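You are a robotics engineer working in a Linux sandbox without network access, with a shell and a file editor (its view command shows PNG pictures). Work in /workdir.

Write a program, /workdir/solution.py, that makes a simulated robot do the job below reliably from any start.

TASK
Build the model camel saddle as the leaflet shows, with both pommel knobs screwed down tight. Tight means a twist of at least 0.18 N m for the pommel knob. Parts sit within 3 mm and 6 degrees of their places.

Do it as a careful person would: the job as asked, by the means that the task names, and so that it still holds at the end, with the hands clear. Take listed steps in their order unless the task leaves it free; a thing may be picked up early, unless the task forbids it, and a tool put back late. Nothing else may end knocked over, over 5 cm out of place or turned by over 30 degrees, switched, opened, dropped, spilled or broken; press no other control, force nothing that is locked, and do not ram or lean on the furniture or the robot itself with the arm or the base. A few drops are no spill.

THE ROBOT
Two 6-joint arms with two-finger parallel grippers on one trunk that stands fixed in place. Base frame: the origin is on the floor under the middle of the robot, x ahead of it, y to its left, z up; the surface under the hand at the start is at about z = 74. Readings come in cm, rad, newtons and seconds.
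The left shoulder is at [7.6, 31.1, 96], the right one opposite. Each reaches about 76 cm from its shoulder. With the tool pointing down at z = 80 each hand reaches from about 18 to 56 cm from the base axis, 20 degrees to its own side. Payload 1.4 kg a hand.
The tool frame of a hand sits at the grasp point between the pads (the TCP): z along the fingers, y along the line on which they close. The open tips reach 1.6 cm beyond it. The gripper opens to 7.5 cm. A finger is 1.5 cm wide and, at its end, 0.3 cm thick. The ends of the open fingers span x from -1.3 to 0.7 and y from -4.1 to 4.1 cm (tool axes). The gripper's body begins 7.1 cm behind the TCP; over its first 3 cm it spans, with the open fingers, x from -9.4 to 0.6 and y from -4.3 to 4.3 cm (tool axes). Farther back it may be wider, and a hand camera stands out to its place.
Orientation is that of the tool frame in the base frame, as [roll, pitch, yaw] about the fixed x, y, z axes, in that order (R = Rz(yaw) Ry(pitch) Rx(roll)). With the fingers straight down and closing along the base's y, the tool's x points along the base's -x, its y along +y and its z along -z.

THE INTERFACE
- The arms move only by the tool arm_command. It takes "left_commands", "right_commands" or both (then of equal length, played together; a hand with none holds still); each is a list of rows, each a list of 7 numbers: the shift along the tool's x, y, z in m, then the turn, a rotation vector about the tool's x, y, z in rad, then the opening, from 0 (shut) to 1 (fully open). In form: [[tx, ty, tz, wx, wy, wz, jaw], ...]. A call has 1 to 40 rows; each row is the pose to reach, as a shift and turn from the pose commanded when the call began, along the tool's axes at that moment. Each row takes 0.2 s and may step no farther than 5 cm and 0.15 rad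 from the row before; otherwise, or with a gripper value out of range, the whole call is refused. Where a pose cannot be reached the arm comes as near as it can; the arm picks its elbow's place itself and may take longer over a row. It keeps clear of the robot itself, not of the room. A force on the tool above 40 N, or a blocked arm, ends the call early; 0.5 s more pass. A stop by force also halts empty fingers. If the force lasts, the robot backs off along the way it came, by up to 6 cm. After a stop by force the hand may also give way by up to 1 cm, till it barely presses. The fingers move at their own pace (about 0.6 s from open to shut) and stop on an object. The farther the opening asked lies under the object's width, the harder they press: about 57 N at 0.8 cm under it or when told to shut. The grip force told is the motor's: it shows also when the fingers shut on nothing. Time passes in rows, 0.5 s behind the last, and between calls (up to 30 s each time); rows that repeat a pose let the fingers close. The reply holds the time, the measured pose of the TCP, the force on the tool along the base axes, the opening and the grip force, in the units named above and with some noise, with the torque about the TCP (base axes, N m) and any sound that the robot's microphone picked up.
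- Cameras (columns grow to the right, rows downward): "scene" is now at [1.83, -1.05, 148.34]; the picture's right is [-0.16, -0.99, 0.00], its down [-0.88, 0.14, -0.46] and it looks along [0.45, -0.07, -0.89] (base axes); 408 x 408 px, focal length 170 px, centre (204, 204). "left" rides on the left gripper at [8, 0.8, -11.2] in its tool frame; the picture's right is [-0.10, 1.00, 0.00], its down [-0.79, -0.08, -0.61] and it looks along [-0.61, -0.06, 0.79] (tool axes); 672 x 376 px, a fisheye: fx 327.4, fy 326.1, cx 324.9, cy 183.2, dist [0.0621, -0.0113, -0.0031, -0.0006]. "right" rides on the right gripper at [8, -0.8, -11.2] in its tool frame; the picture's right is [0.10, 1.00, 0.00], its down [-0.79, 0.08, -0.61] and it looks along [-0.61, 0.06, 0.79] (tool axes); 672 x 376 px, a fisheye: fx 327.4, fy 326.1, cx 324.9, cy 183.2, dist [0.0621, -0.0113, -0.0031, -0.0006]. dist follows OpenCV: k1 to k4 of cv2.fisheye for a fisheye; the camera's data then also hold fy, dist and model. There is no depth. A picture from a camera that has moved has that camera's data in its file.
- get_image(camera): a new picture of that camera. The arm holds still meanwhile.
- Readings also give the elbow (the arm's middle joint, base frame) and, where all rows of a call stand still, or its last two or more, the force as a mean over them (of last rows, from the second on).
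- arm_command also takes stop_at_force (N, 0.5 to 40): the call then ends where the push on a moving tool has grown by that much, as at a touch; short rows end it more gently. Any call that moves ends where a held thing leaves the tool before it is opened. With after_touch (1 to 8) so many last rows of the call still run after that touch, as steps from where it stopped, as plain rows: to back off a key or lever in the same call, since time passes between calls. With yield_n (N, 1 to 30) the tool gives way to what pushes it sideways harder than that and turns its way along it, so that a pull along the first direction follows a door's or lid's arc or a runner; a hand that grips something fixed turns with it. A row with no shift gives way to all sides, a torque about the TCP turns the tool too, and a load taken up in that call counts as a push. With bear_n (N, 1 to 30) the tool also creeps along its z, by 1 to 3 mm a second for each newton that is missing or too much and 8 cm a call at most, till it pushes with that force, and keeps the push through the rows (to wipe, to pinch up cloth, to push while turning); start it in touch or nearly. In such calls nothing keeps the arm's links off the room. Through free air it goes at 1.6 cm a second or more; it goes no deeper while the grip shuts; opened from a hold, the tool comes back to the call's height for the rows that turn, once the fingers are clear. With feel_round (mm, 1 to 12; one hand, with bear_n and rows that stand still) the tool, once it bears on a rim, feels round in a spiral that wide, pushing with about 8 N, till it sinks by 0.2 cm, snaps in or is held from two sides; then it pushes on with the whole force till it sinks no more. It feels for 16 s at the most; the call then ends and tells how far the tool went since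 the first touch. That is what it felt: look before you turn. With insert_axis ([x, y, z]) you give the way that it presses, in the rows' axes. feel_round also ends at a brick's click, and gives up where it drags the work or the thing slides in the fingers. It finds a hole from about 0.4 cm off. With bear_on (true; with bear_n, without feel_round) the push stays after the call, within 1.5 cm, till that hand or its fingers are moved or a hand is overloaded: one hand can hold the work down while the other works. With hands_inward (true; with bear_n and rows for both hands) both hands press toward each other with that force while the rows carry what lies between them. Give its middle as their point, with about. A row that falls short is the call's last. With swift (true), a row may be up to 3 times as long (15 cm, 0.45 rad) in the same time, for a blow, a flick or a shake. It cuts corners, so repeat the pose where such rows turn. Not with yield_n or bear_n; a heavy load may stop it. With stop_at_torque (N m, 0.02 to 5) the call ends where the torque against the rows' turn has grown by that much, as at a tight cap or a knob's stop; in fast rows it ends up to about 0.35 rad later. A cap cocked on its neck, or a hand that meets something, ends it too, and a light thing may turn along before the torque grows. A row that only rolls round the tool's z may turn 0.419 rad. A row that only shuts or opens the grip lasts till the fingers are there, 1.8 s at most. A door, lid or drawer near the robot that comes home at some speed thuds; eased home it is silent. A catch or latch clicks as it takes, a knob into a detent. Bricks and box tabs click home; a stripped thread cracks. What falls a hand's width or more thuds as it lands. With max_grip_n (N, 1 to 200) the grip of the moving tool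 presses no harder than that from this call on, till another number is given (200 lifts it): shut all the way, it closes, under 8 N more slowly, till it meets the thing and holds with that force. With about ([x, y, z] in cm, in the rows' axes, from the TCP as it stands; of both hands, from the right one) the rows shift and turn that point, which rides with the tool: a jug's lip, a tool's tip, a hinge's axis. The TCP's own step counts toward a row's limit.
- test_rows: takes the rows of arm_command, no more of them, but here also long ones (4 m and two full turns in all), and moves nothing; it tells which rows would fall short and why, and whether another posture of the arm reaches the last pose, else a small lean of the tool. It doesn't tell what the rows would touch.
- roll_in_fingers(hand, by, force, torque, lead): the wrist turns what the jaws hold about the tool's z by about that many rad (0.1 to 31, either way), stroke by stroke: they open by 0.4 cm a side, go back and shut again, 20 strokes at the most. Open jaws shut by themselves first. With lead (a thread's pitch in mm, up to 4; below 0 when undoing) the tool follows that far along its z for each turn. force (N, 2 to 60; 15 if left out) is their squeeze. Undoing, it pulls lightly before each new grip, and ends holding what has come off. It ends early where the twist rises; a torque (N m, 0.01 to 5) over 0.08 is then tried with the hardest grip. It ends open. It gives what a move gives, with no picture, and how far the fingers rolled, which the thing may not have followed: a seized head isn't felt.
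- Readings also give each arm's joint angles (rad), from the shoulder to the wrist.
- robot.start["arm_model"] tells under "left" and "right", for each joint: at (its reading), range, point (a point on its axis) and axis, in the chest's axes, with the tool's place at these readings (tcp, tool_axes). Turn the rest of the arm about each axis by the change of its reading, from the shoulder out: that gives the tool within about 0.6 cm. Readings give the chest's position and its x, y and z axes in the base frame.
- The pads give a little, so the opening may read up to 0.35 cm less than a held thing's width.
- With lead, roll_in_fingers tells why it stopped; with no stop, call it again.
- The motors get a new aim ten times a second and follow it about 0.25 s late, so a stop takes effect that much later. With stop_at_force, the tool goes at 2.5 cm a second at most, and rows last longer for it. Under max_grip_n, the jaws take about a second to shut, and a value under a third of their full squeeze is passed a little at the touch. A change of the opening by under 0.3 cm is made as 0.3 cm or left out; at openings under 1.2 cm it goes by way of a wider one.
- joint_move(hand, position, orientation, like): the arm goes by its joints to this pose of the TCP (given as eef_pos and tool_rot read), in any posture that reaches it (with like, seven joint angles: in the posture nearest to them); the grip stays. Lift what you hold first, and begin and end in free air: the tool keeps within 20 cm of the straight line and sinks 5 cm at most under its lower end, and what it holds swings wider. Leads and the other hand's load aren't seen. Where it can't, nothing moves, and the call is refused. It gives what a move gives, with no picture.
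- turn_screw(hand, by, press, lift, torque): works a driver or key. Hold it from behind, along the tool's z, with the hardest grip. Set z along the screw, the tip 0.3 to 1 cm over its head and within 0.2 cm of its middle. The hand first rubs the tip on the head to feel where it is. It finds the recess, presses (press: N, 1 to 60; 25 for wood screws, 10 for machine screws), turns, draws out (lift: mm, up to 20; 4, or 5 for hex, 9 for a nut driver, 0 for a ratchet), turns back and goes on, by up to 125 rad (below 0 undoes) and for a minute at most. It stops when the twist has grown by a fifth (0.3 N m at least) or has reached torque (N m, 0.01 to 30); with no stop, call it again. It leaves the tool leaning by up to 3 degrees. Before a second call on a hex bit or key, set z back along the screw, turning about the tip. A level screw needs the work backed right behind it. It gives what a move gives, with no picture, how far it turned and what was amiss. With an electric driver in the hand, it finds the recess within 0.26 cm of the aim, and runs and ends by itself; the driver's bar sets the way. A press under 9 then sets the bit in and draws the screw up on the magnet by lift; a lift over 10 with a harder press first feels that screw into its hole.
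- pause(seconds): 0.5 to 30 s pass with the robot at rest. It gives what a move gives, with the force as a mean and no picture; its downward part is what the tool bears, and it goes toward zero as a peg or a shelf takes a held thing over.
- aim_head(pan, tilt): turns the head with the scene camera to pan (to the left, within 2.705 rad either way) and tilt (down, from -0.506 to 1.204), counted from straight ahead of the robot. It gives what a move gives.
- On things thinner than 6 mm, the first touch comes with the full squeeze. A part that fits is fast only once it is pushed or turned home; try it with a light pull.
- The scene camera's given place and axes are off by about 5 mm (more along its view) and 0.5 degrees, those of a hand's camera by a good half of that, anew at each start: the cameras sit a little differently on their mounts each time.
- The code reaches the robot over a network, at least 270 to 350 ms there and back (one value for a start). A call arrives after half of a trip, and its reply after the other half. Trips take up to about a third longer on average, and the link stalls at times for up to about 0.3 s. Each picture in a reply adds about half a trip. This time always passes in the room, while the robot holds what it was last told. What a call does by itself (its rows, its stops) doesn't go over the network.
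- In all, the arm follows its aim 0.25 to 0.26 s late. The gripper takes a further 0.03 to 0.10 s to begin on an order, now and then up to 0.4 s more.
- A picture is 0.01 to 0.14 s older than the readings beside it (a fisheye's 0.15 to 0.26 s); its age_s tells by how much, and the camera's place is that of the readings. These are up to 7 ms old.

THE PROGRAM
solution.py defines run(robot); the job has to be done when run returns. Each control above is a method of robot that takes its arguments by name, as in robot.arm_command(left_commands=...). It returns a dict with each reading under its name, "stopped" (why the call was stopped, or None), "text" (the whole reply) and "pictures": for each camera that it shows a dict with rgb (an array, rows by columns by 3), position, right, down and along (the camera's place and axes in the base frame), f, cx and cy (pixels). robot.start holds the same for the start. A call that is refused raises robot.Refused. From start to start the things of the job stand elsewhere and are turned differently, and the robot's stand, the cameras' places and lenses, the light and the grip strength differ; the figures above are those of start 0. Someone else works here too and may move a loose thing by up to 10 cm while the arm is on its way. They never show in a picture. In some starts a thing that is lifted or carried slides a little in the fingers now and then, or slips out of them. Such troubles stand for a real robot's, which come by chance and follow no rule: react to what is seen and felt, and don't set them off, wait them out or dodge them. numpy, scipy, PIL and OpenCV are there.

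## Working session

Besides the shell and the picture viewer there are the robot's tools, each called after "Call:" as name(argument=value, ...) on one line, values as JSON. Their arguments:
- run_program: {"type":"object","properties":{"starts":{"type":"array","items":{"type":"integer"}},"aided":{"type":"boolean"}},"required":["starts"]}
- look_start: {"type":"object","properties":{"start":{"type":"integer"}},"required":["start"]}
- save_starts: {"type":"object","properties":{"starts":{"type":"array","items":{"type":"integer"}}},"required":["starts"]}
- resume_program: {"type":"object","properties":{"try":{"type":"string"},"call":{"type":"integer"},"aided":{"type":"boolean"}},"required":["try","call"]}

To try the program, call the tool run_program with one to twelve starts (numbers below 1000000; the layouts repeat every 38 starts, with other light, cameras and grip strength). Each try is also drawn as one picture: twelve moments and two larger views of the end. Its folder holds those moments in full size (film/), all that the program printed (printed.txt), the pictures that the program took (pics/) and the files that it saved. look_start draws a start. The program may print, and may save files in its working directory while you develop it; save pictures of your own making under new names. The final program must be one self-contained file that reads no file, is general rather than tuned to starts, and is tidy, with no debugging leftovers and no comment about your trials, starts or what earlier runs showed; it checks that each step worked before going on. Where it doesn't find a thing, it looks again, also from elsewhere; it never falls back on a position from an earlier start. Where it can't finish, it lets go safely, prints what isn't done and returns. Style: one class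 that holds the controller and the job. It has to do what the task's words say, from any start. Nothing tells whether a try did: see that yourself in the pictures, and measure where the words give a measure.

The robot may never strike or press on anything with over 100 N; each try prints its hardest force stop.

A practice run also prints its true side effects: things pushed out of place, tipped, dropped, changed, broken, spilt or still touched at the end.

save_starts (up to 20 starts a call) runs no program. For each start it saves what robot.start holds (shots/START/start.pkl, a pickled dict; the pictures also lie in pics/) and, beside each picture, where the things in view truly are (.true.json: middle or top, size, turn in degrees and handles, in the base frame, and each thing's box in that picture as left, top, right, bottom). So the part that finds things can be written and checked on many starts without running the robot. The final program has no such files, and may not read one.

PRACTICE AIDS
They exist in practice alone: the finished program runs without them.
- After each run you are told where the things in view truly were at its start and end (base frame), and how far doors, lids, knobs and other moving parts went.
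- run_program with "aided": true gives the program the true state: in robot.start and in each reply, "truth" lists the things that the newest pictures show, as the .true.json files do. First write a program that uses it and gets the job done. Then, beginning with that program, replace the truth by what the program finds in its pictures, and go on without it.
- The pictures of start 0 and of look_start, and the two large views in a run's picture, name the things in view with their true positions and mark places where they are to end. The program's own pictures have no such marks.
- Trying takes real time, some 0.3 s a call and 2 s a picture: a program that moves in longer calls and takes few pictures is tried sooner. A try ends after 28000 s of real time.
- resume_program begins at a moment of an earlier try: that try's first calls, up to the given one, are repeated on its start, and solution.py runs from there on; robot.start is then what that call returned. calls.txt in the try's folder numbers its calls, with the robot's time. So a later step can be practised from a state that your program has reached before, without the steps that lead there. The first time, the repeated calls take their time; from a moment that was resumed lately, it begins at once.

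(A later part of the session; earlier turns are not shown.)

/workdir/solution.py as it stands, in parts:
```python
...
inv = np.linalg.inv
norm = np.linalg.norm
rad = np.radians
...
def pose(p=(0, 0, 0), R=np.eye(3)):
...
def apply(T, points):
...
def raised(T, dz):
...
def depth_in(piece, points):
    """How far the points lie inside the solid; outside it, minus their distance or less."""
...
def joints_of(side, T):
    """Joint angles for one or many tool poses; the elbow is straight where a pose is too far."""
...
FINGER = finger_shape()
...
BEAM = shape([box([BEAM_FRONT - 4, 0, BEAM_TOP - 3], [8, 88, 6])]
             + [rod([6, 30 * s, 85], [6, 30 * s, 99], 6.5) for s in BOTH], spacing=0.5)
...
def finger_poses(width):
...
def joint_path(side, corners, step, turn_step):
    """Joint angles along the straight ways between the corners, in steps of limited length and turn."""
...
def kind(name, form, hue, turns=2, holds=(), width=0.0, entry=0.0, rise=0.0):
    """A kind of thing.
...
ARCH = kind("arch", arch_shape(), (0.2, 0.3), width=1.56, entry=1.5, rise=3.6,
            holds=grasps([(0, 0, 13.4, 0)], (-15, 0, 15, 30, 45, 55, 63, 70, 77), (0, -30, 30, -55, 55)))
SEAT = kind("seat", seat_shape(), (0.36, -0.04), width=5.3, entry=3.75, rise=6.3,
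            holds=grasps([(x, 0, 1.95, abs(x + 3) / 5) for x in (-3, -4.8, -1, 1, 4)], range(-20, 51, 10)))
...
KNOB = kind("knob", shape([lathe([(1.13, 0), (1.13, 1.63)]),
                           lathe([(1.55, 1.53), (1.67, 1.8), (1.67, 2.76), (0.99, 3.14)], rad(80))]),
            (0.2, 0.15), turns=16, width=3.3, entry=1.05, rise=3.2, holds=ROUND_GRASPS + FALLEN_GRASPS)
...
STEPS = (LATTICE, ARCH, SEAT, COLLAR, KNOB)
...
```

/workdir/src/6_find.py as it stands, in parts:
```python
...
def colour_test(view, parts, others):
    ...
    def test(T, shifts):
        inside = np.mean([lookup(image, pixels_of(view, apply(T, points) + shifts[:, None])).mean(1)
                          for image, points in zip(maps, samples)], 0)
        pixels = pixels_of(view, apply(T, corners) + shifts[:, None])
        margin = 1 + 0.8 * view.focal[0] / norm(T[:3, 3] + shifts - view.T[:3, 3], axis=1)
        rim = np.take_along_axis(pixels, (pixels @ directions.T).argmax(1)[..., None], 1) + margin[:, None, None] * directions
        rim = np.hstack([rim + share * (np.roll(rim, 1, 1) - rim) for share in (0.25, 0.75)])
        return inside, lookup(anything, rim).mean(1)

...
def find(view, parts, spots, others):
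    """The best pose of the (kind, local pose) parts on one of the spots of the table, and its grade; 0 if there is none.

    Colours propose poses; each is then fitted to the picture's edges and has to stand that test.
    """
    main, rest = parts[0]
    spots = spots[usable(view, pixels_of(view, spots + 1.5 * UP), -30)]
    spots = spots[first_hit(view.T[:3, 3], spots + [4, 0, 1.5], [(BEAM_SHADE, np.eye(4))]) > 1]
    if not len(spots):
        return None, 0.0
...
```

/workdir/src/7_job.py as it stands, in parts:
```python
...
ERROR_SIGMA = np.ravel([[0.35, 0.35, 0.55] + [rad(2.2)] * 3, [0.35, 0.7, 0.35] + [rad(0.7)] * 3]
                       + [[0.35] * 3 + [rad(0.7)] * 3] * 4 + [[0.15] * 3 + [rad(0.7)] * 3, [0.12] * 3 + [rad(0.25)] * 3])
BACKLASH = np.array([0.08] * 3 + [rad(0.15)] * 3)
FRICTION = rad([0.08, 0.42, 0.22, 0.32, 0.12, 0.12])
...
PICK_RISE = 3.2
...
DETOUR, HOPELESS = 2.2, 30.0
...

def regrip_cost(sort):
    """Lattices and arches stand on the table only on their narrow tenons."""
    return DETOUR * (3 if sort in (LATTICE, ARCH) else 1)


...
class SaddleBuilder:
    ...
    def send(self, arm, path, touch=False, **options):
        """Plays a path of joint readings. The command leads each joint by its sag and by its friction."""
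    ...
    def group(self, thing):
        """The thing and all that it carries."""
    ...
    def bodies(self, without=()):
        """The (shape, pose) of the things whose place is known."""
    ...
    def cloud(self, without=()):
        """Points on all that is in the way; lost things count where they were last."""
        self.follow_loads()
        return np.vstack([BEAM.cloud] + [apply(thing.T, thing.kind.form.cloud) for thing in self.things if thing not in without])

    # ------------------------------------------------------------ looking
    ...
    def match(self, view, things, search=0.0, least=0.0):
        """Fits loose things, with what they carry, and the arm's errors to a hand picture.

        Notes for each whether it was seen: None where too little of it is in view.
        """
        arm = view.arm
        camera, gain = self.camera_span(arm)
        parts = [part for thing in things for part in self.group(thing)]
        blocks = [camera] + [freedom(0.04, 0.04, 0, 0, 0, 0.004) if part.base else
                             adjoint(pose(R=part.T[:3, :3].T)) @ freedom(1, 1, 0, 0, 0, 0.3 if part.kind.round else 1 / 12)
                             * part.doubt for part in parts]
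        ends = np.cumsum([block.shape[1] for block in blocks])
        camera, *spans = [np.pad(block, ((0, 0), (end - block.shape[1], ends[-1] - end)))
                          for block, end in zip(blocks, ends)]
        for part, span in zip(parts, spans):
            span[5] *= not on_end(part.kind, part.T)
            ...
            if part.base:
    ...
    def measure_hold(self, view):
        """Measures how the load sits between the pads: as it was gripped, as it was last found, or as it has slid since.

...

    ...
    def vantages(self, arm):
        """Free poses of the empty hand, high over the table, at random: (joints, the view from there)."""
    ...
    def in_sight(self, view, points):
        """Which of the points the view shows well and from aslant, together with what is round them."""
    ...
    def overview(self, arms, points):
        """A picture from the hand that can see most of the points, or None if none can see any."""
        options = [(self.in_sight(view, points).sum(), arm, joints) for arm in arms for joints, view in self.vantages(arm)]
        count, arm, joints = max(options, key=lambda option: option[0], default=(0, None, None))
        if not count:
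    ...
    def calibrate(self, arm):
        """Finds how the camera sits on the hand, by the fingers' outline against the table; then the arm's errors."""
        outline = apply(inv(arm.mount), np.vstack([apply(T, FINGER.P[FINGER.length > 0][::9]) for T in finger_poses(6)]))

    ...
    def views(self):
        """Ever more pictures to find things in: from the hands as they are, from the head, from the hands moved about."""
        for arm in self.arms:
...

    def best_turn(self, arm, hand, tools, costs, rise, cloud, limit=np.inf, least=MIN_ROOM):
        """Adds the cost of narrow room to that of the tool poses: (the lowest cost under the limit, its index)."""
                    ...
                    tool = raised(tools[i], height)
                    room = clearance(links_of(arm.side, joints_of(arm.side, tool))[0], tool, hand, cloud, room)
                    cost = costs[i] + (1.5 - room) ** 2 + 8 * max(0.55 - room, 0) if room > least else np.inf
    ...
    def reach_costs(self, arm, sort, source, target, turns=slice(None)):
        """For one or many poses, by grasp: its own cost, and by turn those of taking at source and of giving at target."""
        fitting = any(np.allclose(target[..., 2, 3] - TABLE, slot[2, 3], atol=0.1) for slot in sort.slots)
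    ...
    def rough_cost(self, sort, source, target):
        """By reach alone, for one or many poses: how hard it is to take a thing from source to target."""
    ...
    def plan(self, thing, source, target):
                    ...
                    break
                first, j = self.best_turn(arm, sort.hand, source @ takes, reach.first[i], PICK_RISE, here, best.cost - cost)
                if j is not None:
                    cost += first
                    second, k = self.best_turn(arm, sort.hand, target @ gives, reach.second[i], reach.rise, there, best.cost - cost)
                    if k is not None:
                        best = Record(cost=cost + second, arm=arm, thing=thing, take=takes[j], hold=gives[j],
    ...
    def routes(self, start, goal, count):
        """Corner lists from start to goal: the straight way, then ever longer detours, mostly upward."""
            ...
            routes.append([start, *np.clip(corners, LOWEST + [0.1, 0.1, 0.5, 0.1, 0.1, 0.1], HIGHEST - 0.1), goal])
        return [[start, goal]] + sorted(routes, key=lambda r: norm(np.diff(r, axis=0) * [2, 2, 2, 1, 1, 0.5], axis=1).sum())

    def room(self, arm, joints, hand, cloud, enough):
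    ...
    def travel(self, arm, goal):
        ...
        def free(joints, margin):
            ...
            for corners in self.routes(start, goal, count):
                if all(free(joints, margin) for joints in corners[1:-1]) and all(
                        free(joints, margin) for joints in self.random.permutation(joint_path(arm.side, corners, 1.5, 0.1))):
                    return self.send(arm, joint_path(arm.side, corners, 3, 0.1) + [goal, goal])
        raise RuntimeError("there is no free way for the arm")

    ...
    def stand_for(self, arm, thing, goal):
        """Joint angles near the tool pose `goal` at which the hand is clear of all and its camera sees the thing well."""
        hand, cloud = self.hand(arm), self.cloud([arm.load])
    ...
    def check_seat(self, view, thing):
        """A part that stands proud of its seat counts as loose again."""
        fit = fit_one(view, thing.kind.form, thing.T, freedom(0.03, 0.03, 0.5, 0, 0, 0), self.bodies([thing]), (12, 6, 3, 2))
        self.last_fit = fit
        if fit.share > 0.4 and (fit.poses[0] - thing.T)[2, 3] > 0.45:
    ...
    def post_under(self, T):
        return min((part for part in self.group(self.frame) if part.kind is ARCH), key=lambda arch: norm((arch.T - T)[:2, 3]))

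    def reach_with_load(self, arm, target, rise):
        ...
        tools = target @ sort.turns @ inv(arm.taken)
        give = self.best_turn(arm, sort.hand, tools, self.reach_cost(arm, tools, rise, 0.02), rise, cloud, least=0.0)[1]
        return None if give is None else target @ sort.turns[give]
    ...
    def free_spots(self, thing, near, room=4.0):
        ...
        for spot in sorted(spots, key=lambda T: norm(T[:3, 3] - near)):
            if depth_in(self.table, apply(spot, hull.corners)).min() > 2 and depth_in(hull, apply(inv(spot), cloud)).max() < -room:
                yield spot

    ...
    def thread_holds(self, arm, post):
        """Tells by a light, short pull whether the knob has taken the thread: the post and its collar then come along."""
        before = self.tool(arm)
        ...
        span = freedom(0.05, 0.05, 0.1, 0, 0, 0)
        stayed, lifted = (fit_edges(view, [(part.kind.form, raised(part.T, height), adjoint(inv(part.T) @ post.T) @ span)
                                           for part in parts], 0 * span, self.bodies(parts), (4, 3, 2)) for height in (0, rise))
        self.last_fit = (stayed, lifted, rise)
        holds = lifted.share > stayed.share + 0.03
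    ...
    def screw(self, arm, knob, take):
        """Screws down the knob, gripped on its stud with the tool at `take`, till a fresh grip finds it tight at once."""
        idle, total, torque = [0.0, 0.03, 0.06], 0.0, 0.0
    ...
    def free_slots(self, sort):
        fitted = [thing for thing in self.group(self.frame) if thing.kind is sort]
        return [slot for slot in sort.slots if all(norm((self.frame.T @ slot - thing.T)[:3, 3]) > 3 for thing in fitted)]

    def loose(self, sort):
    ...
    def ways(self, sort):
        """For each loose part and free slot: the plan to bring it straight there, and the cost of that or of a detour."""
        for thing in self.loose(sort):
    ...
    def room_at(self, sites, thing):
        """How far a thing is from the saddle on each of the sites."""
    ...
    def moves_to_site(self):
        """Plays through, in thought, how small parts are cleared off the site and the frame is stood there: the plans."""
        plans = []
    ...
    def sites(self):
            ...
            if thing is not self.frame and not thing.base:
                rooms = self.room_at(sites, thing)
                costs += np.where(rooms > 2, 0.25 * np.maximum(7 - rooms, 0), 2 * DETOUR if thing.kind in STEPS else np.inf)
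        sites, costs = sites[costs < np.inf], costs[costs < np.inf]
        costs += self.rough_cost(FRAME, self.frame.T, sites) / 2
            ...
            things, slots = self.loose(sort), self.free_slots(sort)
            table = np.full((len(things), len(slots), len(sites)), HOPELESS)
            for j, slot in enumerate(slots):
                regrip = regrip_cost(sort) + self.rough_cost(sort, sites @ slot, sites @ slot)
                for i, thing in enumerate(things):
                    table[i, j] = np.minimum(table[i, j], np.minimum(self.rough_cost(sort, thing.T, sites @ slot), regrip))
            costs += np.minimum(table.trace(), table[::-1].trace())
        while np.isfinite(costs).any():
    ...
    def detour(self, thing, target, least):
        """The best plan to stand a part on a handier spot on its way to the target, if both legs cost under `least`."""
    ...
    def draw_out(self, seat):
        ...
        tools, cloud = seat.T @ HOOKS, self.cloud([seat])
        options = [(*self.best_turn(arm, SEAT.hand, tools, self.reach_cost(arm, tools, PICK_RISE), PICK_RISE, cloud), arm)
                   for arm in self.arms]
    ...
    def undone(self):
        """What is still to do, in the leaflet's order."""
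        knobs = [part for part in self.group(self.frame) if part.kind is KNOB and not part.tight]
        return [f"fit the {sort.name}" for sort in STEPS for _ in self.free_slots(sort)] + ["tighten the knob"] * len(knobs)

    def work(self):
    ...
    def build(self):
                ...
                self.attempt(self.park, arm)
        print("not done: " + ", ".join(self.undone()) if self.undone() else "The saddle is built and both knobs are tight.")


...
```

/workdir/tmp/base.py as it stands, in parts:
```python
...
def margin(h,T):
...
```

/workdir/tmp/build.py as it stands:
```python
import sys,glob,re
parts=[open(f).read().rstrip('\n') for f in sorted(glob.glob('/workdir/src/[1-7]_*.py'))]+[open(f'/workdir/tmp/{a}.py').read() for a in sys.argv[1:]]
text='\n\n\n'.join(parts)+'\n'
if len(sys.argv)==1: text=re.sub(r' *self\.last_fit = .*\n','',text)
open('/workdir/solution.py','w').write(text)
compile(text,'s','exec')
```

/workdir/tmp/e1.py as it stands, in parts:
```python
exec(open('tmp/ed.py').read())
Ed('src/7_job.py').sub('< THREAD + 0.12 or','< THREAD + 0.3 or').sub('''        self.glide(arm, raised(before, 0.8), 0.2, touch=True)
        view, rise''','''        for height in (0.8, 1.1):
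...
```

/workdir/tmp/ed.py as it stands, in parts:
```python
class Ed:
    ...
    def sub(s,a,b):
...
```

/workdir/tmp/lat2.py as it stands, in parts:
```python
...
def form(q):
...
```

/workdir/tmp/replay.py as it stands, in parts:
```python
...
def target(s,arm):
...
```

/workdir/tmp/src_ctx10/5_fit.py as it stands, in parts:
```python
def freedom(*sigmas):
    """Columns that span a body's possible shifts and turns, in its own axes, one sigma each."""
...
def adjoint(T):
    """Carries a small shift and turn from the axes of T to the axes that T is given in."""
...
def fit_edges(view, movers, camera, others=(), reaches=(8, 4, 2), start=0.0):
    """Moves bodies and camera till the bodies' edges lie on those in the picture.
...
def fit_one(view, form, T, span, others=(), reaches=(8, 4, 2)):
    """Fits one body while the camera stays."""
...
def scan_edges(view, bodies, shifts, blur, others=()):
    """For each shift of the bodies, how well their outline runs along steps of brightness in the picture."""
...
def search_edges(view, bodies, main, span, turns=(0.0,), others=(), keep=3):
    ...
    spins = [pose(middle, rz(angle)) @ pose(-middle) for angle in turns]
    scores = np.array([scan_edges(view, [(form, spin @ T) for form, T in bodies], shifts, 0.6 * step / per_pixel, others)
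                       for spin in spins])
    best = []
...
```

```bash
cd /workdir && python3 - <<'E'
exec(open('tmp/ed.py').read())
Ed('src/5_fit.py').sub('''    scores = np.array([scan_edges(view, [(form, spin @ T) for form, T in bodies], shifts, 0.6 * step / per_pixel, others)
''','''    blur = 0.6 * step / per_pixel
    scores = np.array([scan_edges(view, [(form, spin @ T) for form, T in bodies], shifts, blur, others)
''')
f=Ed('src/6_find.py')
f.sub('''        rim = np.take_along_axis(pixels, (pixels @ directions.T).argmax(1)[..., None], 1) + margin[:, None, None] * directions
''','''        rim = np.take_along_axis(pixels, (pixels @ directions.T).argmax(1)[..., None], 1)
        rim += margin[:, None, None] * directions
''')
f.sub('''"""The best pose of the (kind, local pose) parts on one of the spots of the table, and its grade; 0 if there is none.''',
'''"""The best pose of the (kind, local pose) parts on one of the spots, and its grade; 0 if there is none.''')
e=Ed('src/7_job.py')
e.sub('''                       + [[0.35] * 3 + [rad(0.7)] * 3] * 4 + [[0.15] * 3 + [rad(0.7)] * 3, [0.12] * 3 + [rad(0.25)] * 3])''',
'''                       + [[0.35] * 3 + [rad(0.7)] * 3] * 4
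                       + [[0.15] * 3 + [rad(0.7)] * 3, [0.12] * 3 + [rad(0.25)] * 3])''')
e.sub('''        return np.vstack([BEAM.cloud] + [apply(thing.T, thing.kind.form.cloud) for thing in self.things if thing not in without])''',
'''        return np.vstack([BEAM.cloud] + [apply(thing.T, thing.kind.form.cloud)
                                         for thing in self.things if thing not in without])''')
e.sub('''        blocks = [camera] + [freedom(0.04, 0.04, 0, 0, 0, 0.004) if part.base else
                             adjoint(pose(R=part.T[:3, :3].T)) @ freedom(1, 1, 0, 0, 0, 0.3 if part.kind.round else 1 / 12)
                             * part.doubt for part in parts]
''','''        blocks = [camera] + [play_of(part) for part in parts]
''')
e.sub('''def regrip_cost(sort):''','''def play_of(thing):
    """How a thing may be shifted and turned from its believed pose: in its seat, or on the table."""
    if thing.base:
        return freedom(0.04, 0.04, 0, 0, 0, 0.004)
    level = freedom(1, 1, 0, 0, 0, 0.3 if thing.kind.round else 1 / 12)
    return adjoint(pose(R=thing.T[:3, :3].T)) @ level * thing.doubt


def regrip_cost(sort):''')
e.sub('''"""Measures how the load sits between the pads: as it was gripped, as it was last found, or as it has slid since.''',
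'''"""Measures how the load sits between the pads: as it was gripped or last found, or as it has slid since.''')
e.sub('''        options = [(self.in_sight(view, points).sum(), arm, joints) for arm in arms for joints, view in self.vantages(arm)]''',
'''        options = [(self.in_sight(view, points).sum(), arm, joints)
                   for arm in arms for joints, view in self.vantages(arm)]''')
e.sub('''        outline = apply(inv(arm.mount), np.vstack([apply(T, FINGER.P[FINGER.length > 0][::9]) for T in finger_poses(6)]))''',
'''        outline = np.vstack([apply(inv(arm.mount) @ T, FINGER.P[FINGER.length > 0][::9]) for T in finger_poses(6)])''')
e.sub('''"""Ever more pictures to find things in: from the hands as they are, from the head, from the hands moved about."""''',
'''"""Ever more pictures to search: from the hands as they are, from the head, from the hands moved about."""''')
e.sub('''"""For one or many poses, by grasp: its own cost, and by turn those of taking at source and of giving at target."""''',
'''"""For one or many poses, by grasp: its own cost, and by turn those of taking and of giving."""''')
e.sub('''                first, j = self.best_turn(arm, sort.hand, source @ takes, reach.first[i], PICK_RISE, here, best.cost - cost)''',
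'''                first, j = self.best_turn(arm, sort, source @ takes, reach.first[i], PICK_RISE, here, best.cost - cost)''')
e.sub('''                    second, k = self.best_turn(arm, sort.hand, target @ gives, reach.second[i], reach.rise, there, best.cost - cost)
''','''                    limit = best.cost - cost
                    second, k = self.best_turn(arm, sort, target @ gives, reach.second[i], reach.rise, there, limit)
''')
e.sub('def best_turn(self, arm, hand, tools','def best_turn(self, arm, sort, tools')
e.sub('joints_of(arm.side, tool))[0], tool, hand, cloud, room)','joints_of(arm.side, tool))[0], tool, sort.hand, cloud, room)')
e.sub('self.best_turn(arm, sort.hand, tools,','self.best_turn(arm, sort, tools,')
e.sub('self.best_turn(arm, SEAT.hand, tools,','self.best_turn(arm, SEAT, tools,')
e.sub('''        return [[start, goal]] + sorted(routes, key=lambda r: norm(np.diff(r, axis=0) * [2, 2, 2, 1, 1, 0.5], axis=1).sum())
''','''        routes.sort(key=lambda route: norm(np.diff(route, axis=0) * [2, 2, 2, 1, 1, 0.5], axis=1).sum())
        return [[start, goal]] + routes
''')
e.sub('''                if all(free(joints, margin) for joints in corners[1:-1]) and all(
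                        free(joints, margin) for joints in self.random.permutation(joint_path(arm.side, corners, 1.5, 0.1))):
                    return self.send(arm, joint_path(arm.side, corners, 3, 0.1) + [goal, goal])
''','''                if all(free(joints, margin) for joints in corners[1:-1]):
                    samples = self.random.permutation(joint_path(arm.side, corners, 1.5, 0.1))
                    if all(free(joints, margin) for joints in samples):
                        return self.send(arm, joint_path(arm.side, corners, 3, 0.1) + [goal, goal])
''')
e.sub('''"""Joint angles near the tool pose `goal` at which the hand is clear of all and its camera sees the thing well."""''',
'''"""Joint angles near the tool pose `goal` at which the hand is clear of all and sees the thing well."""''')
e.sub('''        fit = fit_one(view, thing.kind.form, thing.T, freedom(0.03, 0.03, 0.5, 0, 0, 0), self.bodies([thing]), (12, 6, 3, 2))
''','''        span = freedom(0.03, 0.03, 0.5, 0, 0, 0)
        fit = fit_one(view, thing.kind.form, thing.T, span, self.bodies([thing]), (12, 6, 3, 2))
''')
e.sub('''        return min((part for part in self.group(self.frame) if part.kind is ARCH), key=lambda arch: norm((arch.T - T)[:2, 3]))
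''','''        arches = [part for part in self.group(self.frame) if part.kind is ARCH]
        return min(arches, key=lambda arch: norm((arch.T - T)[:2, 3]))
''')
e.sub('''            if depth_in(self.table, apply(spot, hull.corners)).min() > 2 and depth_in(hull, apply(inv(spot), cloud)).max() < -room:
''','''            on_table = depth_in(self.table, apply(spot, hull.corners)).min() > 2
            if on_table and depth_in(hull, apply(inv(spot), cloud)).max() < -room:
''')
e.sub('''"""Tells by a light, short pull whether the knob has taken the thread: the post and its collar then come along."""''',
'''"""Tells by a light, short pull whether the knob has taken the thread: post and collar then come along."""''')
e.sub('''        stayed, lifted = (fit_edges(view, [(part.kind.form, raised(part.T, height), adjoint(inv(part.T) @ post.T) @ span)
                                           for part in parts], 0 * span, self.bodies(parts), (4, 3, 2)) for height in (0, rise))
''','''
        def fitted(height):
            movers = [(part.kind.form, raised(part.T, height), adjoint(inv(part.T) @ post.T) @ span) for part in parts]
            return fit_edges(view, movers, 0 * span, self.bodies(parts), (4, 3, 2))

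        stayed, lifted = fitted(0), fitted(rise)
''')
e.sub('''"""Screws down the knob, gripped on its stud with the tool at `take`, till a fresh grip finds it tight at once."""''',
'''"""Screws down the knob, gripped with the tool at `take`, till a fresh grip finds it tight at once."""''')
e.sub('''        fitted = [thing for thing in self.group(self.frame) if thing.kind is sort]
        return [slot for slot in sort.slots if all(norm((self.frame.T @ slot - thing.T)[:3, 3]) > 3 for thing in fitted)]
''','''        taken = [thing.T for thing in self.group(self.frame) if thing.kind is sort]
        return [slot for slot in sort.slots if all(norm((self.frame.T @ slot - T)[:3, 3]) > 3 for T in taken)]
''')
e.sub('''"""For each loose part and free slot: the plan to bring it straight there, and the cost of that or of a detour."""''',
'''"""For each loose part and free slot: the plan to bring it straight there, and its cost or a detour's."""''')
e.sub('''"""Plays through, in thought, how small parts are cleared off the site and the frame is stood there: the plans."""''',
'''"""The plans that clear small parts off the site and stand the frame there, played through in thought."""''')
e.sub('''                rooms = self.room_at(sites, thing)
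                costs += np.where(rooms > 2, 0.25 * np.maximum(7 - rooms, 0), 2 * DETOUR if thing.kind in STEPS else np.inf)
''','''                rooms, clearing = self.room_at(sites, thing), 2 * DETOUR if thing.kind in STEPS else np.inf
                costs += np.where(rooms > 2, 0.25 * np.maximum(7 - rooms, 0), clearing)
''')
e.sub('''            table = np.full((len(things), len(slots), len(sites)), HOPELESS)
            for j, slot in enumerate(slots):
                regrip = regrip_cost(sort) + self.rough_cost(sort, sites @ slot, sites @ slot)
                for i, thing in enumerate(things):
                    table[i, j] = np.minimum(table[i, j], np.minimum(self.rough_cost(sort, thing.T, sites @ slot), regrip))
''','''            table = np.zeros((len(things), len(slots), len(sites)))
            for j, slot in enumerate(slots):
                regrip = np.minimum(regrip_cost(sort) + self.rough_cost(sort, sites @ slot, sites @ slot), HOPELESS)
                for i, thing in enumerate(things):
                    table[i, j] = np.minimum(self.rough_cost(sort, thing.T, sites @ slot), regrip)
''')
e.sub('''        knobs = [part for part in self.group(self.frame) if part.kind is KNOB and not part.tight]
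        return [f"fit the {sort.name}" for sort in STEPS for _ in self.free_slots(sort)] + ["tighten the knob"] * len(knobs)
''','''        return ([f"fit the {sort.name}" for sort in STEPS for _ in self.free_slots(sort)]
                + ["tighten the knob" for part in self.group(self.frame) if part.kind is KNOB and not part.tight])
''')
e.sub('''        print("not done: " + ", ".join(self.undone()) if self.undone() else "The saddle is built and both knobs are tight.")
''','''        undone = ", ".join(self.undone())
        print("not done: " + undone if undone else "The saddle is built and both knobs are tight.")
''')
E
python3 tmp/build.py; awk 'length>120{print FILENAME":"FNR": "$0}' solution.py; python3 -m pyflakes solution.py 2>&1 | head; grep -n "best_turn" tmp/*.py | head; cat tmp/simall.sh; time bash tmp/simall.sh "range(4)" 1 2>&1 | tail -8 | cut -c1-200; head -3 solution.py; grep -c "Dev" solution.py
```

```text
python3.13: No module named pyflakes
tmp/q1.py:12:                    c,j=s.best_turn(a,t.kind.hand,t.T@t.kind.takes[i],r.first[i],PICK_RISE,cl)
export OMP_NUM_THREADS=1 OPENBLAS_NUM_THREADS=1
python3 tmp/${3:-sim}.py "list($1)[::2]" $2 > tmp/o1.txt 2>&1 &
python3 tmp/${3:-sim}.py "list($1)[1::2]" $2 > tmp/o2.txt 2>&1; wait; sort -s -n tmp/o1.txt tmp/o2.txt | grep -v "^   *[~^a-z]"
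 0 ok 21s >Fl0(34,3,90) Lr0 Lr10 Al0 Al15 Sr10 Cl0 Cl15 Kr0s4.0 >Kr30(48,4,68) Kl0s4.2
 1 ok 22s Lr0 Lr10 Al0 Al15 Sr10 Cl0 Cl15 Kr0s4.1 >Kr0(28,-12,135) Kl0s3.9
 2 ok 23s Ll20 Ll30 Al0 Al15 Sl0 Cl0 Cl0 >Kr0(36,-4,22) Kl0s4.3 >Kr45(36,-4,0) Kl0s4.2
 3 ok 22s >Fr0(29,6,90) Lr10 Lr0 Al0 Al0 Sl10 Cl0 Cl0 Kr0s4.2 >Kr0(28,-12,45) Kl0s4.1
"""Builds the model camel saddle: lattices, arches, seat, collars and knobs on the frame.

Lengths are in cm, angles in rad, poses are 4 x 4 matrices in the base frame.
0
real	0m44.823s
user	1m26.016s
sys	0m2.298s
```

Call:
run_program(starts=[608,609,610,611,612,613,614,615,616,617,618,619])

```text
start 608: the program ran to its end; ended at 1990 s after 931 calls; force stops 0; side effects: saddle arch is still touched; picture: runs/037_start608/film.png
truly, at the start (base frame, cm): saddle frame middle [40.3, 3.3, 75.2], turned 144.0 degrees; saddle arch middle [46.4, 27.7, 83.3], turned -88.0 degrees; side lattice middle [48.1, -23.7, 78.7], turned -93.0 degrees; pommel collar middle [31.1, 32.3, 75.5], turned 114.0 degrees; saddle arch middle [46.6, 21.3, 83.3], turned -88.0 degrees; side lattice middle [54.1, -24.0, 78.7], turned -93.0 degrees; saddle seat middle [33.0, -35.6, 75.3], turned -131.0 degrees; pommel knob middle [61.1, -29.1, 75.5], turned 164.0 degrees; pommel knob middle [37.9, -17.0, 75.5], turned -143.0 degrees; arch rack middle [46.5, 24.5, 75.3], turned -88.0 degrees; lattice rack middle [51.1, -23.8, 75.3], turned -93.0 degrees
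truly, at the end (base frame, cm): saddle frame middle [25.9, 2.6, 75.2], turned 72.0 degrees; saddle arch middle [28.6, 10.9, 83.2], turned 71.0 degrees; side lattice middle [20.2, 4.5, 78.6], turned -108.0 degrees; pommel collar middle [28.6, 11.0, 88.9], turned 6.0 degrees; saddle arch middle [23.1, -5.7, 83.2], turned -108.0 degrees; side lattice middle [31.6, 0.6, 78.6], turned 72.0 degrees; pommel collar middle [23.1, -5.8, 88.9], turned -63.0 degrees; saddle seat middle [25.9, 2.7, 87.5], turned -108.0 degrees; pommel knob middle [28.6, 10.9, 91.9], turned -47.0 degrees; pommel knob middle [23.1, -5.7, 91.9], turned -41.0 degrees
The saddle is built and both knobs are tight.

start 609: the program ran to its end; ended at 2296 s after 1200 calls; force stops 0; side effects: none; picture: runs/037_start609/film.png
truly, at the start (base frame, cm): saddle frame middle [31.5, 4.6, 75.2], turned -169.0 degrees; saddle arch middle [48.8, 35.7, 83.3], turned -79.0 degrees; side lattice middle [43.1, -20.1, 78.7], turned -94.0 degrees; pommel collar middle [49.6, 8.1, 75.5], turned 131.0 degrees; saddle arch middle [50.0, 29.4, 83.3], turned -79.0 degrees; side lattice middle [49.1, -20.6, 78.7], turned -94.0 degrees; pommel collar middle [29.4, 19.9, 75.5], turned 116.0 degrees; saddle seat middle [28.2, -22.4, 75.3], turned 110.0 degrees; pommel knob middle [47.5, -42.7, 75.5], turned -19.0 degrees; pommel knob middle [48.9, -33.1, 75.5], turned 100.0 degrees; arch rack middle [49.4, 32.6, 75.3], turned -79.0 degrees; lattice rack middle [46.1, -20.4, 75.3], turned -94.0 degrees
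truly, at the end (base frame, cm): saddle frame middle [29.5, 3.0, 75.2], turned -92.0 degrees; saddle arch middle [29.7, 11.8, 83.2], turned 88.0 degrees; side lattice middle [35.5, 2.8, 78.6], turned -92.0 degrees; pommel collar middle [29.3, -5.7, 88.9], turned 67.0 degrees; saddle arch middle [29.3, -5.7, 83.2], turned -92.0 degrees; side lattice middle [23.5, 3.2, 78.6], turned -92.0 degrees; pommel collar middle [29.7, 11.8, 88.9], turned 25.0 degrees; saddle seat middle [29.5, 3.0, 87.5], turned -91.0 degrees; pommel knob middle [29.7, 11.8, 91.9], turned 3.0 degrees; pommel knob middle [29.3, -5.7, 91.9], turned -111.0 degrees
trouble: the seat is not where it was
The saddle is built and both knobs are tight.

start 610: the program ran to its end; ended at 1892 s after 901 calls; force stops 0; side effects: none; picture: runs/037_start610/film.png
truly, at the start (base frame, cm): saddle frame middle [33.4, 15.8, 75.2], turned -2.0 degrees; saddle arch middle [48.1, 49.2, 83.3], turned -126.0 degrees; side lattice middle [46.6, -2.8, 78.7], turned -79.0 degrees; pommel collar middle [44.2, 28.9, 75.5], turned 40.0 degrees; saddle arch middle [44.3, 44.0, 83.3], turned -126.0 degrees; side lattice middle [52.5, -1.7, 78.7], turned -79.0 degrees; pommel collar middle [25.5, 44.3, 75.5], turned 95.0 degrees; saddle seat middle [29.6, -6.7, 75.3], turned 130.0 degrees; pommel knob middle [47.1, -18.6, 75.5], turned 173.0 degrees; pommel knob middle [63.4, -13.8, 75.5], turned -29.0 degrees; arch rack middle [46.2, 46.6, 75.3], turned -126.0 degrees; lattice rack middle [49.5, -2.3, 75.3], turned -79.0 degrees
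truly, at the end (base frame, cm): saddle frame middle [32.8, 15.3, 75.2], turned -6.0 degrees; saddle arch middle [41.5, 14.4, 83.1], turned 174.0 degrees; side lattice middle [32.2, 9.3, 78.6], turned 174.0 degrees; pommel collar middle [24.0, 16.1, 88.9], turned 38.0 degrees; saddle arch middle [24.1, 16.1, 83.2], turned 174.0 degrees; side lattice middle [33.4, 21.2, 78.6], turned -6.0 degrees; pommel collar middle [41.5, 14.4, 88.9], turned 65.0 degrees; saddle seat middle [32.8, 15.2, 87.5], turned 174.0 degrees; pommel knob middle [41.5, 14.4, 91.9], turned -40.0 degrees; pommel knob middle [24.1, 16.1, 91.9], turned 119.0 degrees; arch rack middle [46.2, 46.6, 75.3], turned -126.0 degrees
trouble: the knob is not where it was
The saddle is built and both knobs are tight.

start 611: the program ran to its end; ended at 1845 s after 893 calls; force stops 0; side effects: none; picture: runs/037_start611/film.png
truly, at the start (base frame, cm): saddle frame middle [33.5, -0.8, 75.2], turned 2.0 degrees; saddle arch middle [47.8, 22.3, 83.3], turned -98.0 degrees; side lattice middle [47.2, -21.7, 78.7], turned -80.0 degrees; pommel collar middle [31.9, 33.3, 75.5], turned 143.0 degrees; saddle arch middle [47.0, 16.0, 83.3], turned -98.0 degrees; side lattice middle [53.1, -20.6, 78.7], turned -80.0 degrees; pommel collar middle [39.5, 34.7, 75.5], turned -151.0 degrees; saddle seat middle [24.7, -24.2, 75.3], turned -122.0 degrees; pommel knob middle [35.1, -39.1, 75.5], turned -45.0 degrees; pommel knob middle [38.6, -30.4, 75.5], turned 58.0 degrees; lattice rack middle [50.2, -21.2, 75.3], turned -80.0 degrees; arch rack middle [47.4, 19.2, 75.3], turned -98.0 degrees
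truly, at the end (base frame, cm): saddle frame middle [34.0, 0.0, 75.2], turned 60.0 degrees; saddle arch middle [38.4, 7.6, 83.2], turned -121.0 degrees; side lattice middle [28.8, 3.0, 78.6], turned -120.0 degrees; pommel collar middle [38.4, 7.6, 88.9], turned 23.0 degrees; saddle arch middle [29.7, -7.6, 83.2], turned -120.0 degrees; side lattice middle [39.2, -3.0, 78.6], turned -120.0 degrees; pommel collar middle [29.6, -7.7, 88.9], turned 109.0 degrees; saddle seat middle [34.0, 0.0, 87.5], turned -120.0 degrees; pommel knob middle [38.4, 7.6, 91.9], turned 41.0 degrees; pommel knob middle [29.7, -7.6, 91.9], turned -155.0 degrees
The saddle is built and both knobs are tight.

start 612: the program ran to its end; ended at 2015 s after 960 calls; force stops 0; side effects: none; picture: runs/037_start612/film.png
truly, at the start (base frame, cm): saddle frame middle [41.8, 6.1, 75.2], turned -73.0 degrees; saddle arch middle [47.0, 39.9, 83.3], turned -108.0 degrees; side lattice middle [45.1, -18.1, 78.7], turned -90.0 degrees; pommel collar middle [47.7, 49.1, 75.5], turned -79.0 degrees; saddle arch middle [45.0, 33.8, 83.3], turned -108.0 degrees; side lattice middle [51.1, -18.1, 78.7], turned -90.0 degrees; pommel collar middle [27.5, 7.3, 75.5], turned 144.0 degrees; saddle seat middle [29.9, -25.7, 75.3], turned -24.0 degrees; pommel knob middle [31.3, -36.4, 75.5], turned 66.0 degrees; pommel knob middle [61.2, -16.2, 75.5], turned 62.0 degrees; lattice rack middle [48.1, -18.1, 75.3], turned -90.0 degrees; arch rack middle [46.0, 36.8, 75.3], turned -108.0 degrees
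truly, at the end (base frame, cm): saddle frame middle [29.0, -0.2, 75.2], turned -95.0 degrees; saddle arch middle [28.2, -9.0, 83.1], turned 85.0 degrees; side lattice middle [23.0, 0.3, 78.6], turned -95.0 degrees; pommel collar middle [28.1, -9.0, 88.9], turned -176.0 degrees; saddle arch middle [29.8, 8.6, 83.2], turned 85.0 degrees; side lattice middle [35.0, -0.7, 78.6], turned -95.0 degrees; pommel collar middle [29.7, 8.6, 88.9], turned 97.0 degrees; saddle seat middle [28.9, -0.2, 87.5], turned 85.0 degrees; pommel knob middle [28.2, -9.0, 91.9], turned -137.0 degrees; pommel knob middle [29.8, 8.6, 91.9], turned -145.0 degrees; arch rack middle [46.0, 36.8, 75.3], turned -108.0 degrees
The saddle is built and both knobs are tight.

start 613: the program ran to its end; ended at 2115 s after 1075 calls; force stops 0; side effects: none; picture: runs/037_start613/film.png
truly, at the start (base frame, cm): saddle frame middle [57.9, -3.3, 75.2], turned 56.0 degrees; saddle arch middle [77.2, 13.1, 83.3], turned -137.0 degrees; side lattice middle [39.1, -25.6, 78.7], turned -159.0 degrees; pommel collar middle [41.4, 4.5, 75.5], turned 102.0 degrees; saddle arch middle [72.5, 8.7, 83.3], turned -137.0 degrees; side lattice middle [41.3, -31.2, 78.7], turned -159.0 degrees; pommel collar middle [48.6, 20.3, 75.5], turned 137.0 degrees; saddle seat middle [25.0, -23.0, 75.3], turned 30.0 degrees; pommel knob middle [33.6, -3.6, 75.5], turned 21.0 degrees; pommel knob middle [28.4, -36.8, 75.5], turned -81.0 degrees; lattice rack middle [40.2, -28.4, 75.3], turned -159.0 degrees
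truly, at the end (base frame, cm): saddle frame middle [36.2, -5.9, 75.2], turned -33.0 degrees; saddle arch middle [43.6, -10.7, 83.2], turned 147.0 degrees; side lattice middle [33.0, -10.9, 78.6], turned 147.0 degrees; pommel collar middle [43.6, -10.7, 88.9], turned 159.0 degrees; saddle arch middle [28.9, -1.1, 83.2], turned 147.0 degrees; side lattice middle [39.5, -0.9, 78.6], turned 147.0 degrees; pommel collar middle [28.9, -1.1, 88.9], turned 128.0 degrees; saddle seat middle [36.3, -5.8, 87.5], turned 147.0 degrees; pommel knob middle [28.9, -1.1, 91.9], turned 112.0 degrees; pommel knob middle [43.6, -10.7, 91.9], turned 47.0 degrees; clay pot middle [40.3, -64.4, 78.6], turned -135.0 degrees; lattice rack middle [40.2, -28.4, 75.3], turned -159.0 degrees
trouble: the fingers do not get down round the arch
The saddle is built and both knobs are tight.

start 614: the program ran to its end; ended at 2107 s after 1063 calls; force stops 0; side effects: none; picture: runs/037_start614/film.png
truly, at the start (base frame, cm): saddle frame middle [48.3, 16.2, 75.2], turned 95.0 degrees; saddle arch middle [46.7, 42.1, 83.3], turned -85.0 degrees; side lattice middle [45.5, -8.1, 78.7], turned -92.0 degrees; pommel collar middle [22.9, 12.8, 75.5], turned 114.0 degrees; saddle arch middle [47.3, 35.7, 83.3], turned -85.0 degrees; side lattice middle [51.5, -8.3, 78.7], turned -92.0 degrees; pommel collar middle [27.3, 45.7, 75.5], turned -105.0 degrees; saddle seat middle [31.5, -26.6, 75.3], turned -149.0 degrees; pommel knob middle [21.8, 4.2, 75.5], turned -89.0 degrees; pommel knob middle [27.0, -1.4, 75.5], turned -94.0 degrees; arch rack middle [47.0, 38.9, 75.3], turned -85.0 degrees; lattice rack middle [48.5, -8.2, 75.3], turned -92.0 degrees
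truly, at the end (base frame, cm): saddle frame middle [31.5, 19.9, 75.2], turned 109.0 degrees; saddle arch middle [34.4, 11.7, 83.2], turned -71.0 degrees; side lattice middle [37.2, 21.8, 78.6], turned -71.0 degrees; pommel collar middle [34.4, 11.6, 88.9], turned 87.0 degrees; saddle arch middle [28.7, 28.2, 83.2], turned -71.0 degrees; side lattice middle [25.9, 18.0, 78.6], turned -71.0 degrees; pommel collar middle [28.7, 28.2, 88.9], turned 139.0 degrees; saddle seat middle [31.5, 19.9, 87.5], turned -71.0 degrees; pommel knob middle [28.7, 28.2, 91.9], turned 65.0 degrees; pommel knob middle [34.4, 11.7, 91.9], turned 13.0 degrees; arch rack middle [47.0, 38.9, 75.3], turned -85.0 degrees
trouble: the arm was stopped: stopped in row 8 (left hand): the held thing left the tool; the commanded pose is now the measured one
trouble: the arm was stopped: stopped in row 6 (left hand): the held thing left the tool; the commanded pose is now the measured one
The saddle is built and both knobs are tight.

start 615: the program ran to its end; ended at 2049 s after 977 calls; force stops 0; side effects: none; picture: runs/037_start615/film.png
truly, at the start (base frame, cm): saddle frame middle [38.4, 21.0, 75.2], turned 0.0 degrees; saddle arch middle [41.7, 41.8, 83.3], turned -99.0 degrees; side lattice middle [41.7, -6.0, 78.7], turned -99.0 degrees; pommel collar middle [21.4, 23.5, 75.5], turned -38.0 degrees; saddle arch middle [40.8, 35.5, 83.3], turned -99.0 degrees; side lattice middle [47.6, -7.0, 78.7], turned -99.0 degrees; pommel collar middle [22.4, 42.5, 75.5], turned -48.0 degrees; saddle seat middle [23.7, -12.2, 75.3], turned -76.0 degrees; pommel knob middle [48.8, -22.0, 75.5], turned -75.0 degrees; pommel knob middle [69.7, -5.2, 75.5], turned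 -4.0 degrees; arch rack middle [41.3, 38.7, 75.3], turned -99.0 degrees; lattice rack middle [44.7, -6.5, 75.3], turned -99.0 degrees
truly, at the end (base frame, cm): saddle frame middle [33.1, 11.6, 75.2], turned -125.0 degrees; saddle arch middle [38.0, 18.9, 83.2], turned -125.0 degrees; side lattice middle [28.1, 15.0, 78.6], turned -125.0 degrees; pommel collar middle [28.1, 4.4, 88.9], turned -32.0 degrees; saddle arch middle [28.2, 4.4, 83.2], turned 55.0 degrees; side lattice middle [38.0, 8.2, 78.6], turned -124.0 degrees; pommel collar middle [38.0, 18.9, 88.9], turned 116.0 degrees; saddle seat middle [33.1, 11.7, 87.5], turned -124.0 degrees; pommel knob middle [28.2, 4.4, 91.9], turned 74.0 degrees; pommel knob middle [38.0, 18.9, 91.9], turned -173.0 degrees; arch rack middle [41.3, 38.7, 75.3], turned -99.0 degrees
trouble: the arm was stopped: a pose is out of reach
The saddle is built and both knobs are tight.

start 616: the program ran to its end; ended at 111 s after 52 calls; force stops 0; side effects: none; picture: runs/037_start616/film.png
truly, at the start (base frame, cm): saddle frame middle [39.6, 2.9, 75.2], turned 158.0 degrees; saddle arch middle [47.0, 31.0, 83.3], turned -73.0 degrees; side lattice middle [42.2, -27.2, 78.7], turned -99.0 degrees; pommel collar middle [18.8, 17.9, 75.5], turned 37.0 degrees; saddle arch middle [48.9, 24.9, 83.3], turned -73.0 degrees; side lattice middle [48.1, -28.2, 78.7], turned -99.0 degrees; pommel collar middle [33.8, 27.1, 75.5], turned 60.0 degrees; saddle seat middle [29.9, -24.0, 75.3], turned 118.0 degrees; pommel knob middle [58.0, -32.2, 75.5], turned -157.0 degrees; pommel knob middle [52.4, -43.4, 75.5], turned 22.0 degrees; lattice rack middle [45.1, -27.7, 75.3], turned -99.0 degrees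; arch rack middle [47.9, 27.9, 75.3], turned -73.0 degrees
truly, at the end (base frame, cm): saddle frame middle [39.6, 2.9, 75.2], turned 158.0 degrees; saddle arch middle [47.0, 31.0, 83.3], turned -73.0 degrees; side lattice middle [42.2, -27.2, 78.7], turned -99.0 degrees; saddle arch middle [48.9, 24.9, 83.3], turned -73.0 degrees; side lattice middle [48.1, -28.2, 78.7], turned -99.0 degrees; pommel collar middle [33.8, 27.1, 75.5], turned 60.0 degrees; saddle seat middle [29.9, -24.0, 75.3], turned 118.0 degrees; pommel knob middle [58.0, -32.2, 75.5], turned -157.0 degrees; pommel knob middle [52.4, -43.4, 75.5], turned 22.0 degrees
trouble: the fingers are not seen well
trouble: the fingers are not seen well
trouble: the fingers are not seen well
trouble: the fingers are not seen well
trouble: the fingers are not seen well
trouble: the fingers are not seen well
trouble: the fingers are not seen well
trouble: the fingers are not seen well
trouble: the fingers are not seen well
not done: fit the side lattice, fit the side lattice, fit the arch, fit the arch, fit the seat, fit the collar, fit the collar, fit the knob, fit the knob

start 617: the program ran to its end; ended at 1875 s after 910 calls; force stops 0; side effects: none; picture: runs/037_start617/film.png
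truly, at the start (base frame, cm): saddle frame middle [47.7, 18.4, 75.2], turned -167.0 degrees; saddle arch middle [48.0, 46.6, 83.3], turned -105.0 degrees; side lattice middle [56.4, -8.0, 78.7], turned -107.0 degrees; pommel collar middle [34.3, 46.5, 75.5], turned 165.0 degrees; saddle arch middle [46.4, 40.5, 83.3], turned -105.0 degrees; side lattice middle [62.1, -9.7, 78.7], turned -107.0 degrees; pommel collar middle [31.4, 38.3, 75.5], turned 5.0 degrees; saddle seat middle [40.8, -25.5, 75.3], turned -114.0 degrees; pommel knob middle [51.5, -23.5, 75.5], turned 30.0 degrees; pommel knob middle [45.2, 4.0, 75.5], turned -9.0 degrees; arch rack middle [47.2, 43.5, 75.3], turned -105.0 degrees
truly, at the end (base frame, cm): saddle frame middle [33.1, 0.1, 75.2], turned 83.0 degrees; saddle arch middle [32.0, -8.6, 83.2], turned 83.0 degrees; side lattice middle [27.2, 0.9, 78.6], turned -97.0 degrees; pommel collar middle [32.0, -8.7, 88.9], turned 65.0 degrees; saddle arch middle [34.2, 8.8, 83.1], turned 83.0 degrees; side lattice middle [39.1, -0.6, 78.6], turned -97.0 degrees; pommel collar middle [34.2, 8.8, 88.9], turned -118.0 degrees; saddle seat middle [33.1, 0.1, 87.5], turned -97.0 degrees; pommel knob middle [32.0, -8.6, 91.9], turned 168.0 degrees; pommel knob middle [34.2, 8.8, 91.9], turned 39.0 degrees; arch rack middle [47.2, 43.5, 75.3], turned -105.0 degrees
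The saddle is built and both knobs are tight.

start 618: the program ran to its end; ended at 1960 s after 989 calls; force stops 0; side effects: none; picture: runs/037_start618/film.png
truly, at the start (base frame, cm): saddle frame middle [33.7, -2.3, 75.2], turned -173.0 degrees; saddle arch middle [45.1, 20.4, 83.3], turned -66.0 degrees; side lattice middle [53.0, -19.7, 78.7], turned -97.0 degrees; pommel collar middle [37.5, 34.4, 75.5], turned -153.0 degrees; saddle arch middle [47.7, 14.5, 83.3], turned -66.0 degrees; side lattice middle [58.9, -20.4, 78.7], turned -97.0 degrees; pommel collar middle [23.7, 16.3, 75.5], turned 58.0 degrees; saddle seat middle [37.6, -23.5, 75.3], turned -29.0 degrees; pommel knob middle [38.8, -35.6, 75.5], turned 38.0 degrees; pommel knob middle [65.6, -40.5, 75.5], turned 77.0 degrees; arch rack middle [46.4, 17.5, 75.3], turned -66.0 degrees; lattice rack middle [56.0, -20.0, 75.3], turned -97.0 degrees; leaflet middle [76.0, 6.0, 87.3], turned -88.0 degrees
truly, at the end (base frame, cm): saddle frame middle [28.7, 0.1, 75.2], turned -92.0 degrees; saddle arch middle [29.0, 8.9, 83.2], turned -92.0 degrees; side lattice middle [34.7, -0.1, 78.6], turned -92.0 degrees; pommel collar middle [28.5, -8.7, 88.9], turned 114.0 degrees; saddle arch middle [28.5, -8.6, 83.1], turned -92.0 degrees; side lattice middle [22.7, 0.3, 78.6], turned 88.0 degrees; pommel collar middle [28.9, 9.0, 88.9], turned -103.0 degrees; saddle seat middle [28.7, 0.2, 87.5], turned 89.0 degrees; pommel knob middle [28.5, -8.6, 91.9], turned -162.0 degrees; pommel knob middle [29.0, 8.9, 91.9], turned -93.0 degrees
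trouble: the frame is not where it was
trouble: the frame is not where it was
trouble: the frame is not where it was
The saddle is built and both knobs are tight.

start 619: the program ran to its end; ended at 1803 s after 890 calls; force stops 0; side effects: none; picture: runs/037_start619/film.png
truly, at the start (base frame, cm): saddle frame middle [34.2, 17.3, 75.2], turned -165.0 degrees; saddle arch middle [47.4, 39.7, 83.3], turned -87.0 degrees; side lattice middle [41.7, -14.4, 78.7], turned -90.0 degrees; pommel collar middle [28.2, 31.4, 75.5], turned 44.0 degrees; saddle arch middle [47.7, 33.3, 83.3], turned -87.0 degrees; side lattice middle [47.7, -14.4, 78.7], turned -90.0 degrees; pommel collar middle [54.9, 18.7, 75.5], turned 170.0 degrees; saddle seat middle [34.1, -35.6, 75.3], turned -114.0 degrees; pommel knob middle [31.9, -9.3, 75.5], turned -172.0 degrees; pommel knob middle [45.9, 1.9, 75.5], turned -98.0 degrees; arch rack middle [47.5, 36.5, 75.3], turned -87.0 degrees; lattice rack middle [44.7, -14.4, 75.3], turned -90.0 degrees; leaflet middle [69.8, 6.6, 87.3], turned -94.0 degrees
truly, at the end (base frame, cm): saddle frame middle [31.2, 9.2, 75.2], turned 73.0 degrees; saddle arch middle [28.7, 0.8, 83.2], turned 73.0 degrees; side lattice middle [25.4, 10.9, 78.6], turned -107.0 degrees; pommel collar middle [33.6, 17.6, 88.9], turned -65.0 degrees; saddle arch middle [33.6, 17.6, 83.2], turned 73.0 degrees; side lattice middle [36.9, 7.5, 78.6], turned -107.0 degrees; pommel collar middle [28.7, 0.8, 88.9], turned 153.0 degrees; saddle seat middle [31.2, 9.2, 87.5], turned -106.0 degrees; pommel knob middle [28.7, 0.8, 91.9], turned -129.0 degrees; pommel knob middle [33.6, 17.6, 91.9], turned 93.0 degrees; arch rack middle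 [47.5, 36.5, 75.3], turned -87.0 degrees
trouble: the arm was stopped: stopped in row 7 (right hand): the held thing left the tool; the commanded pose is now the measured one
The saddle is built and both knobs are tight.
```

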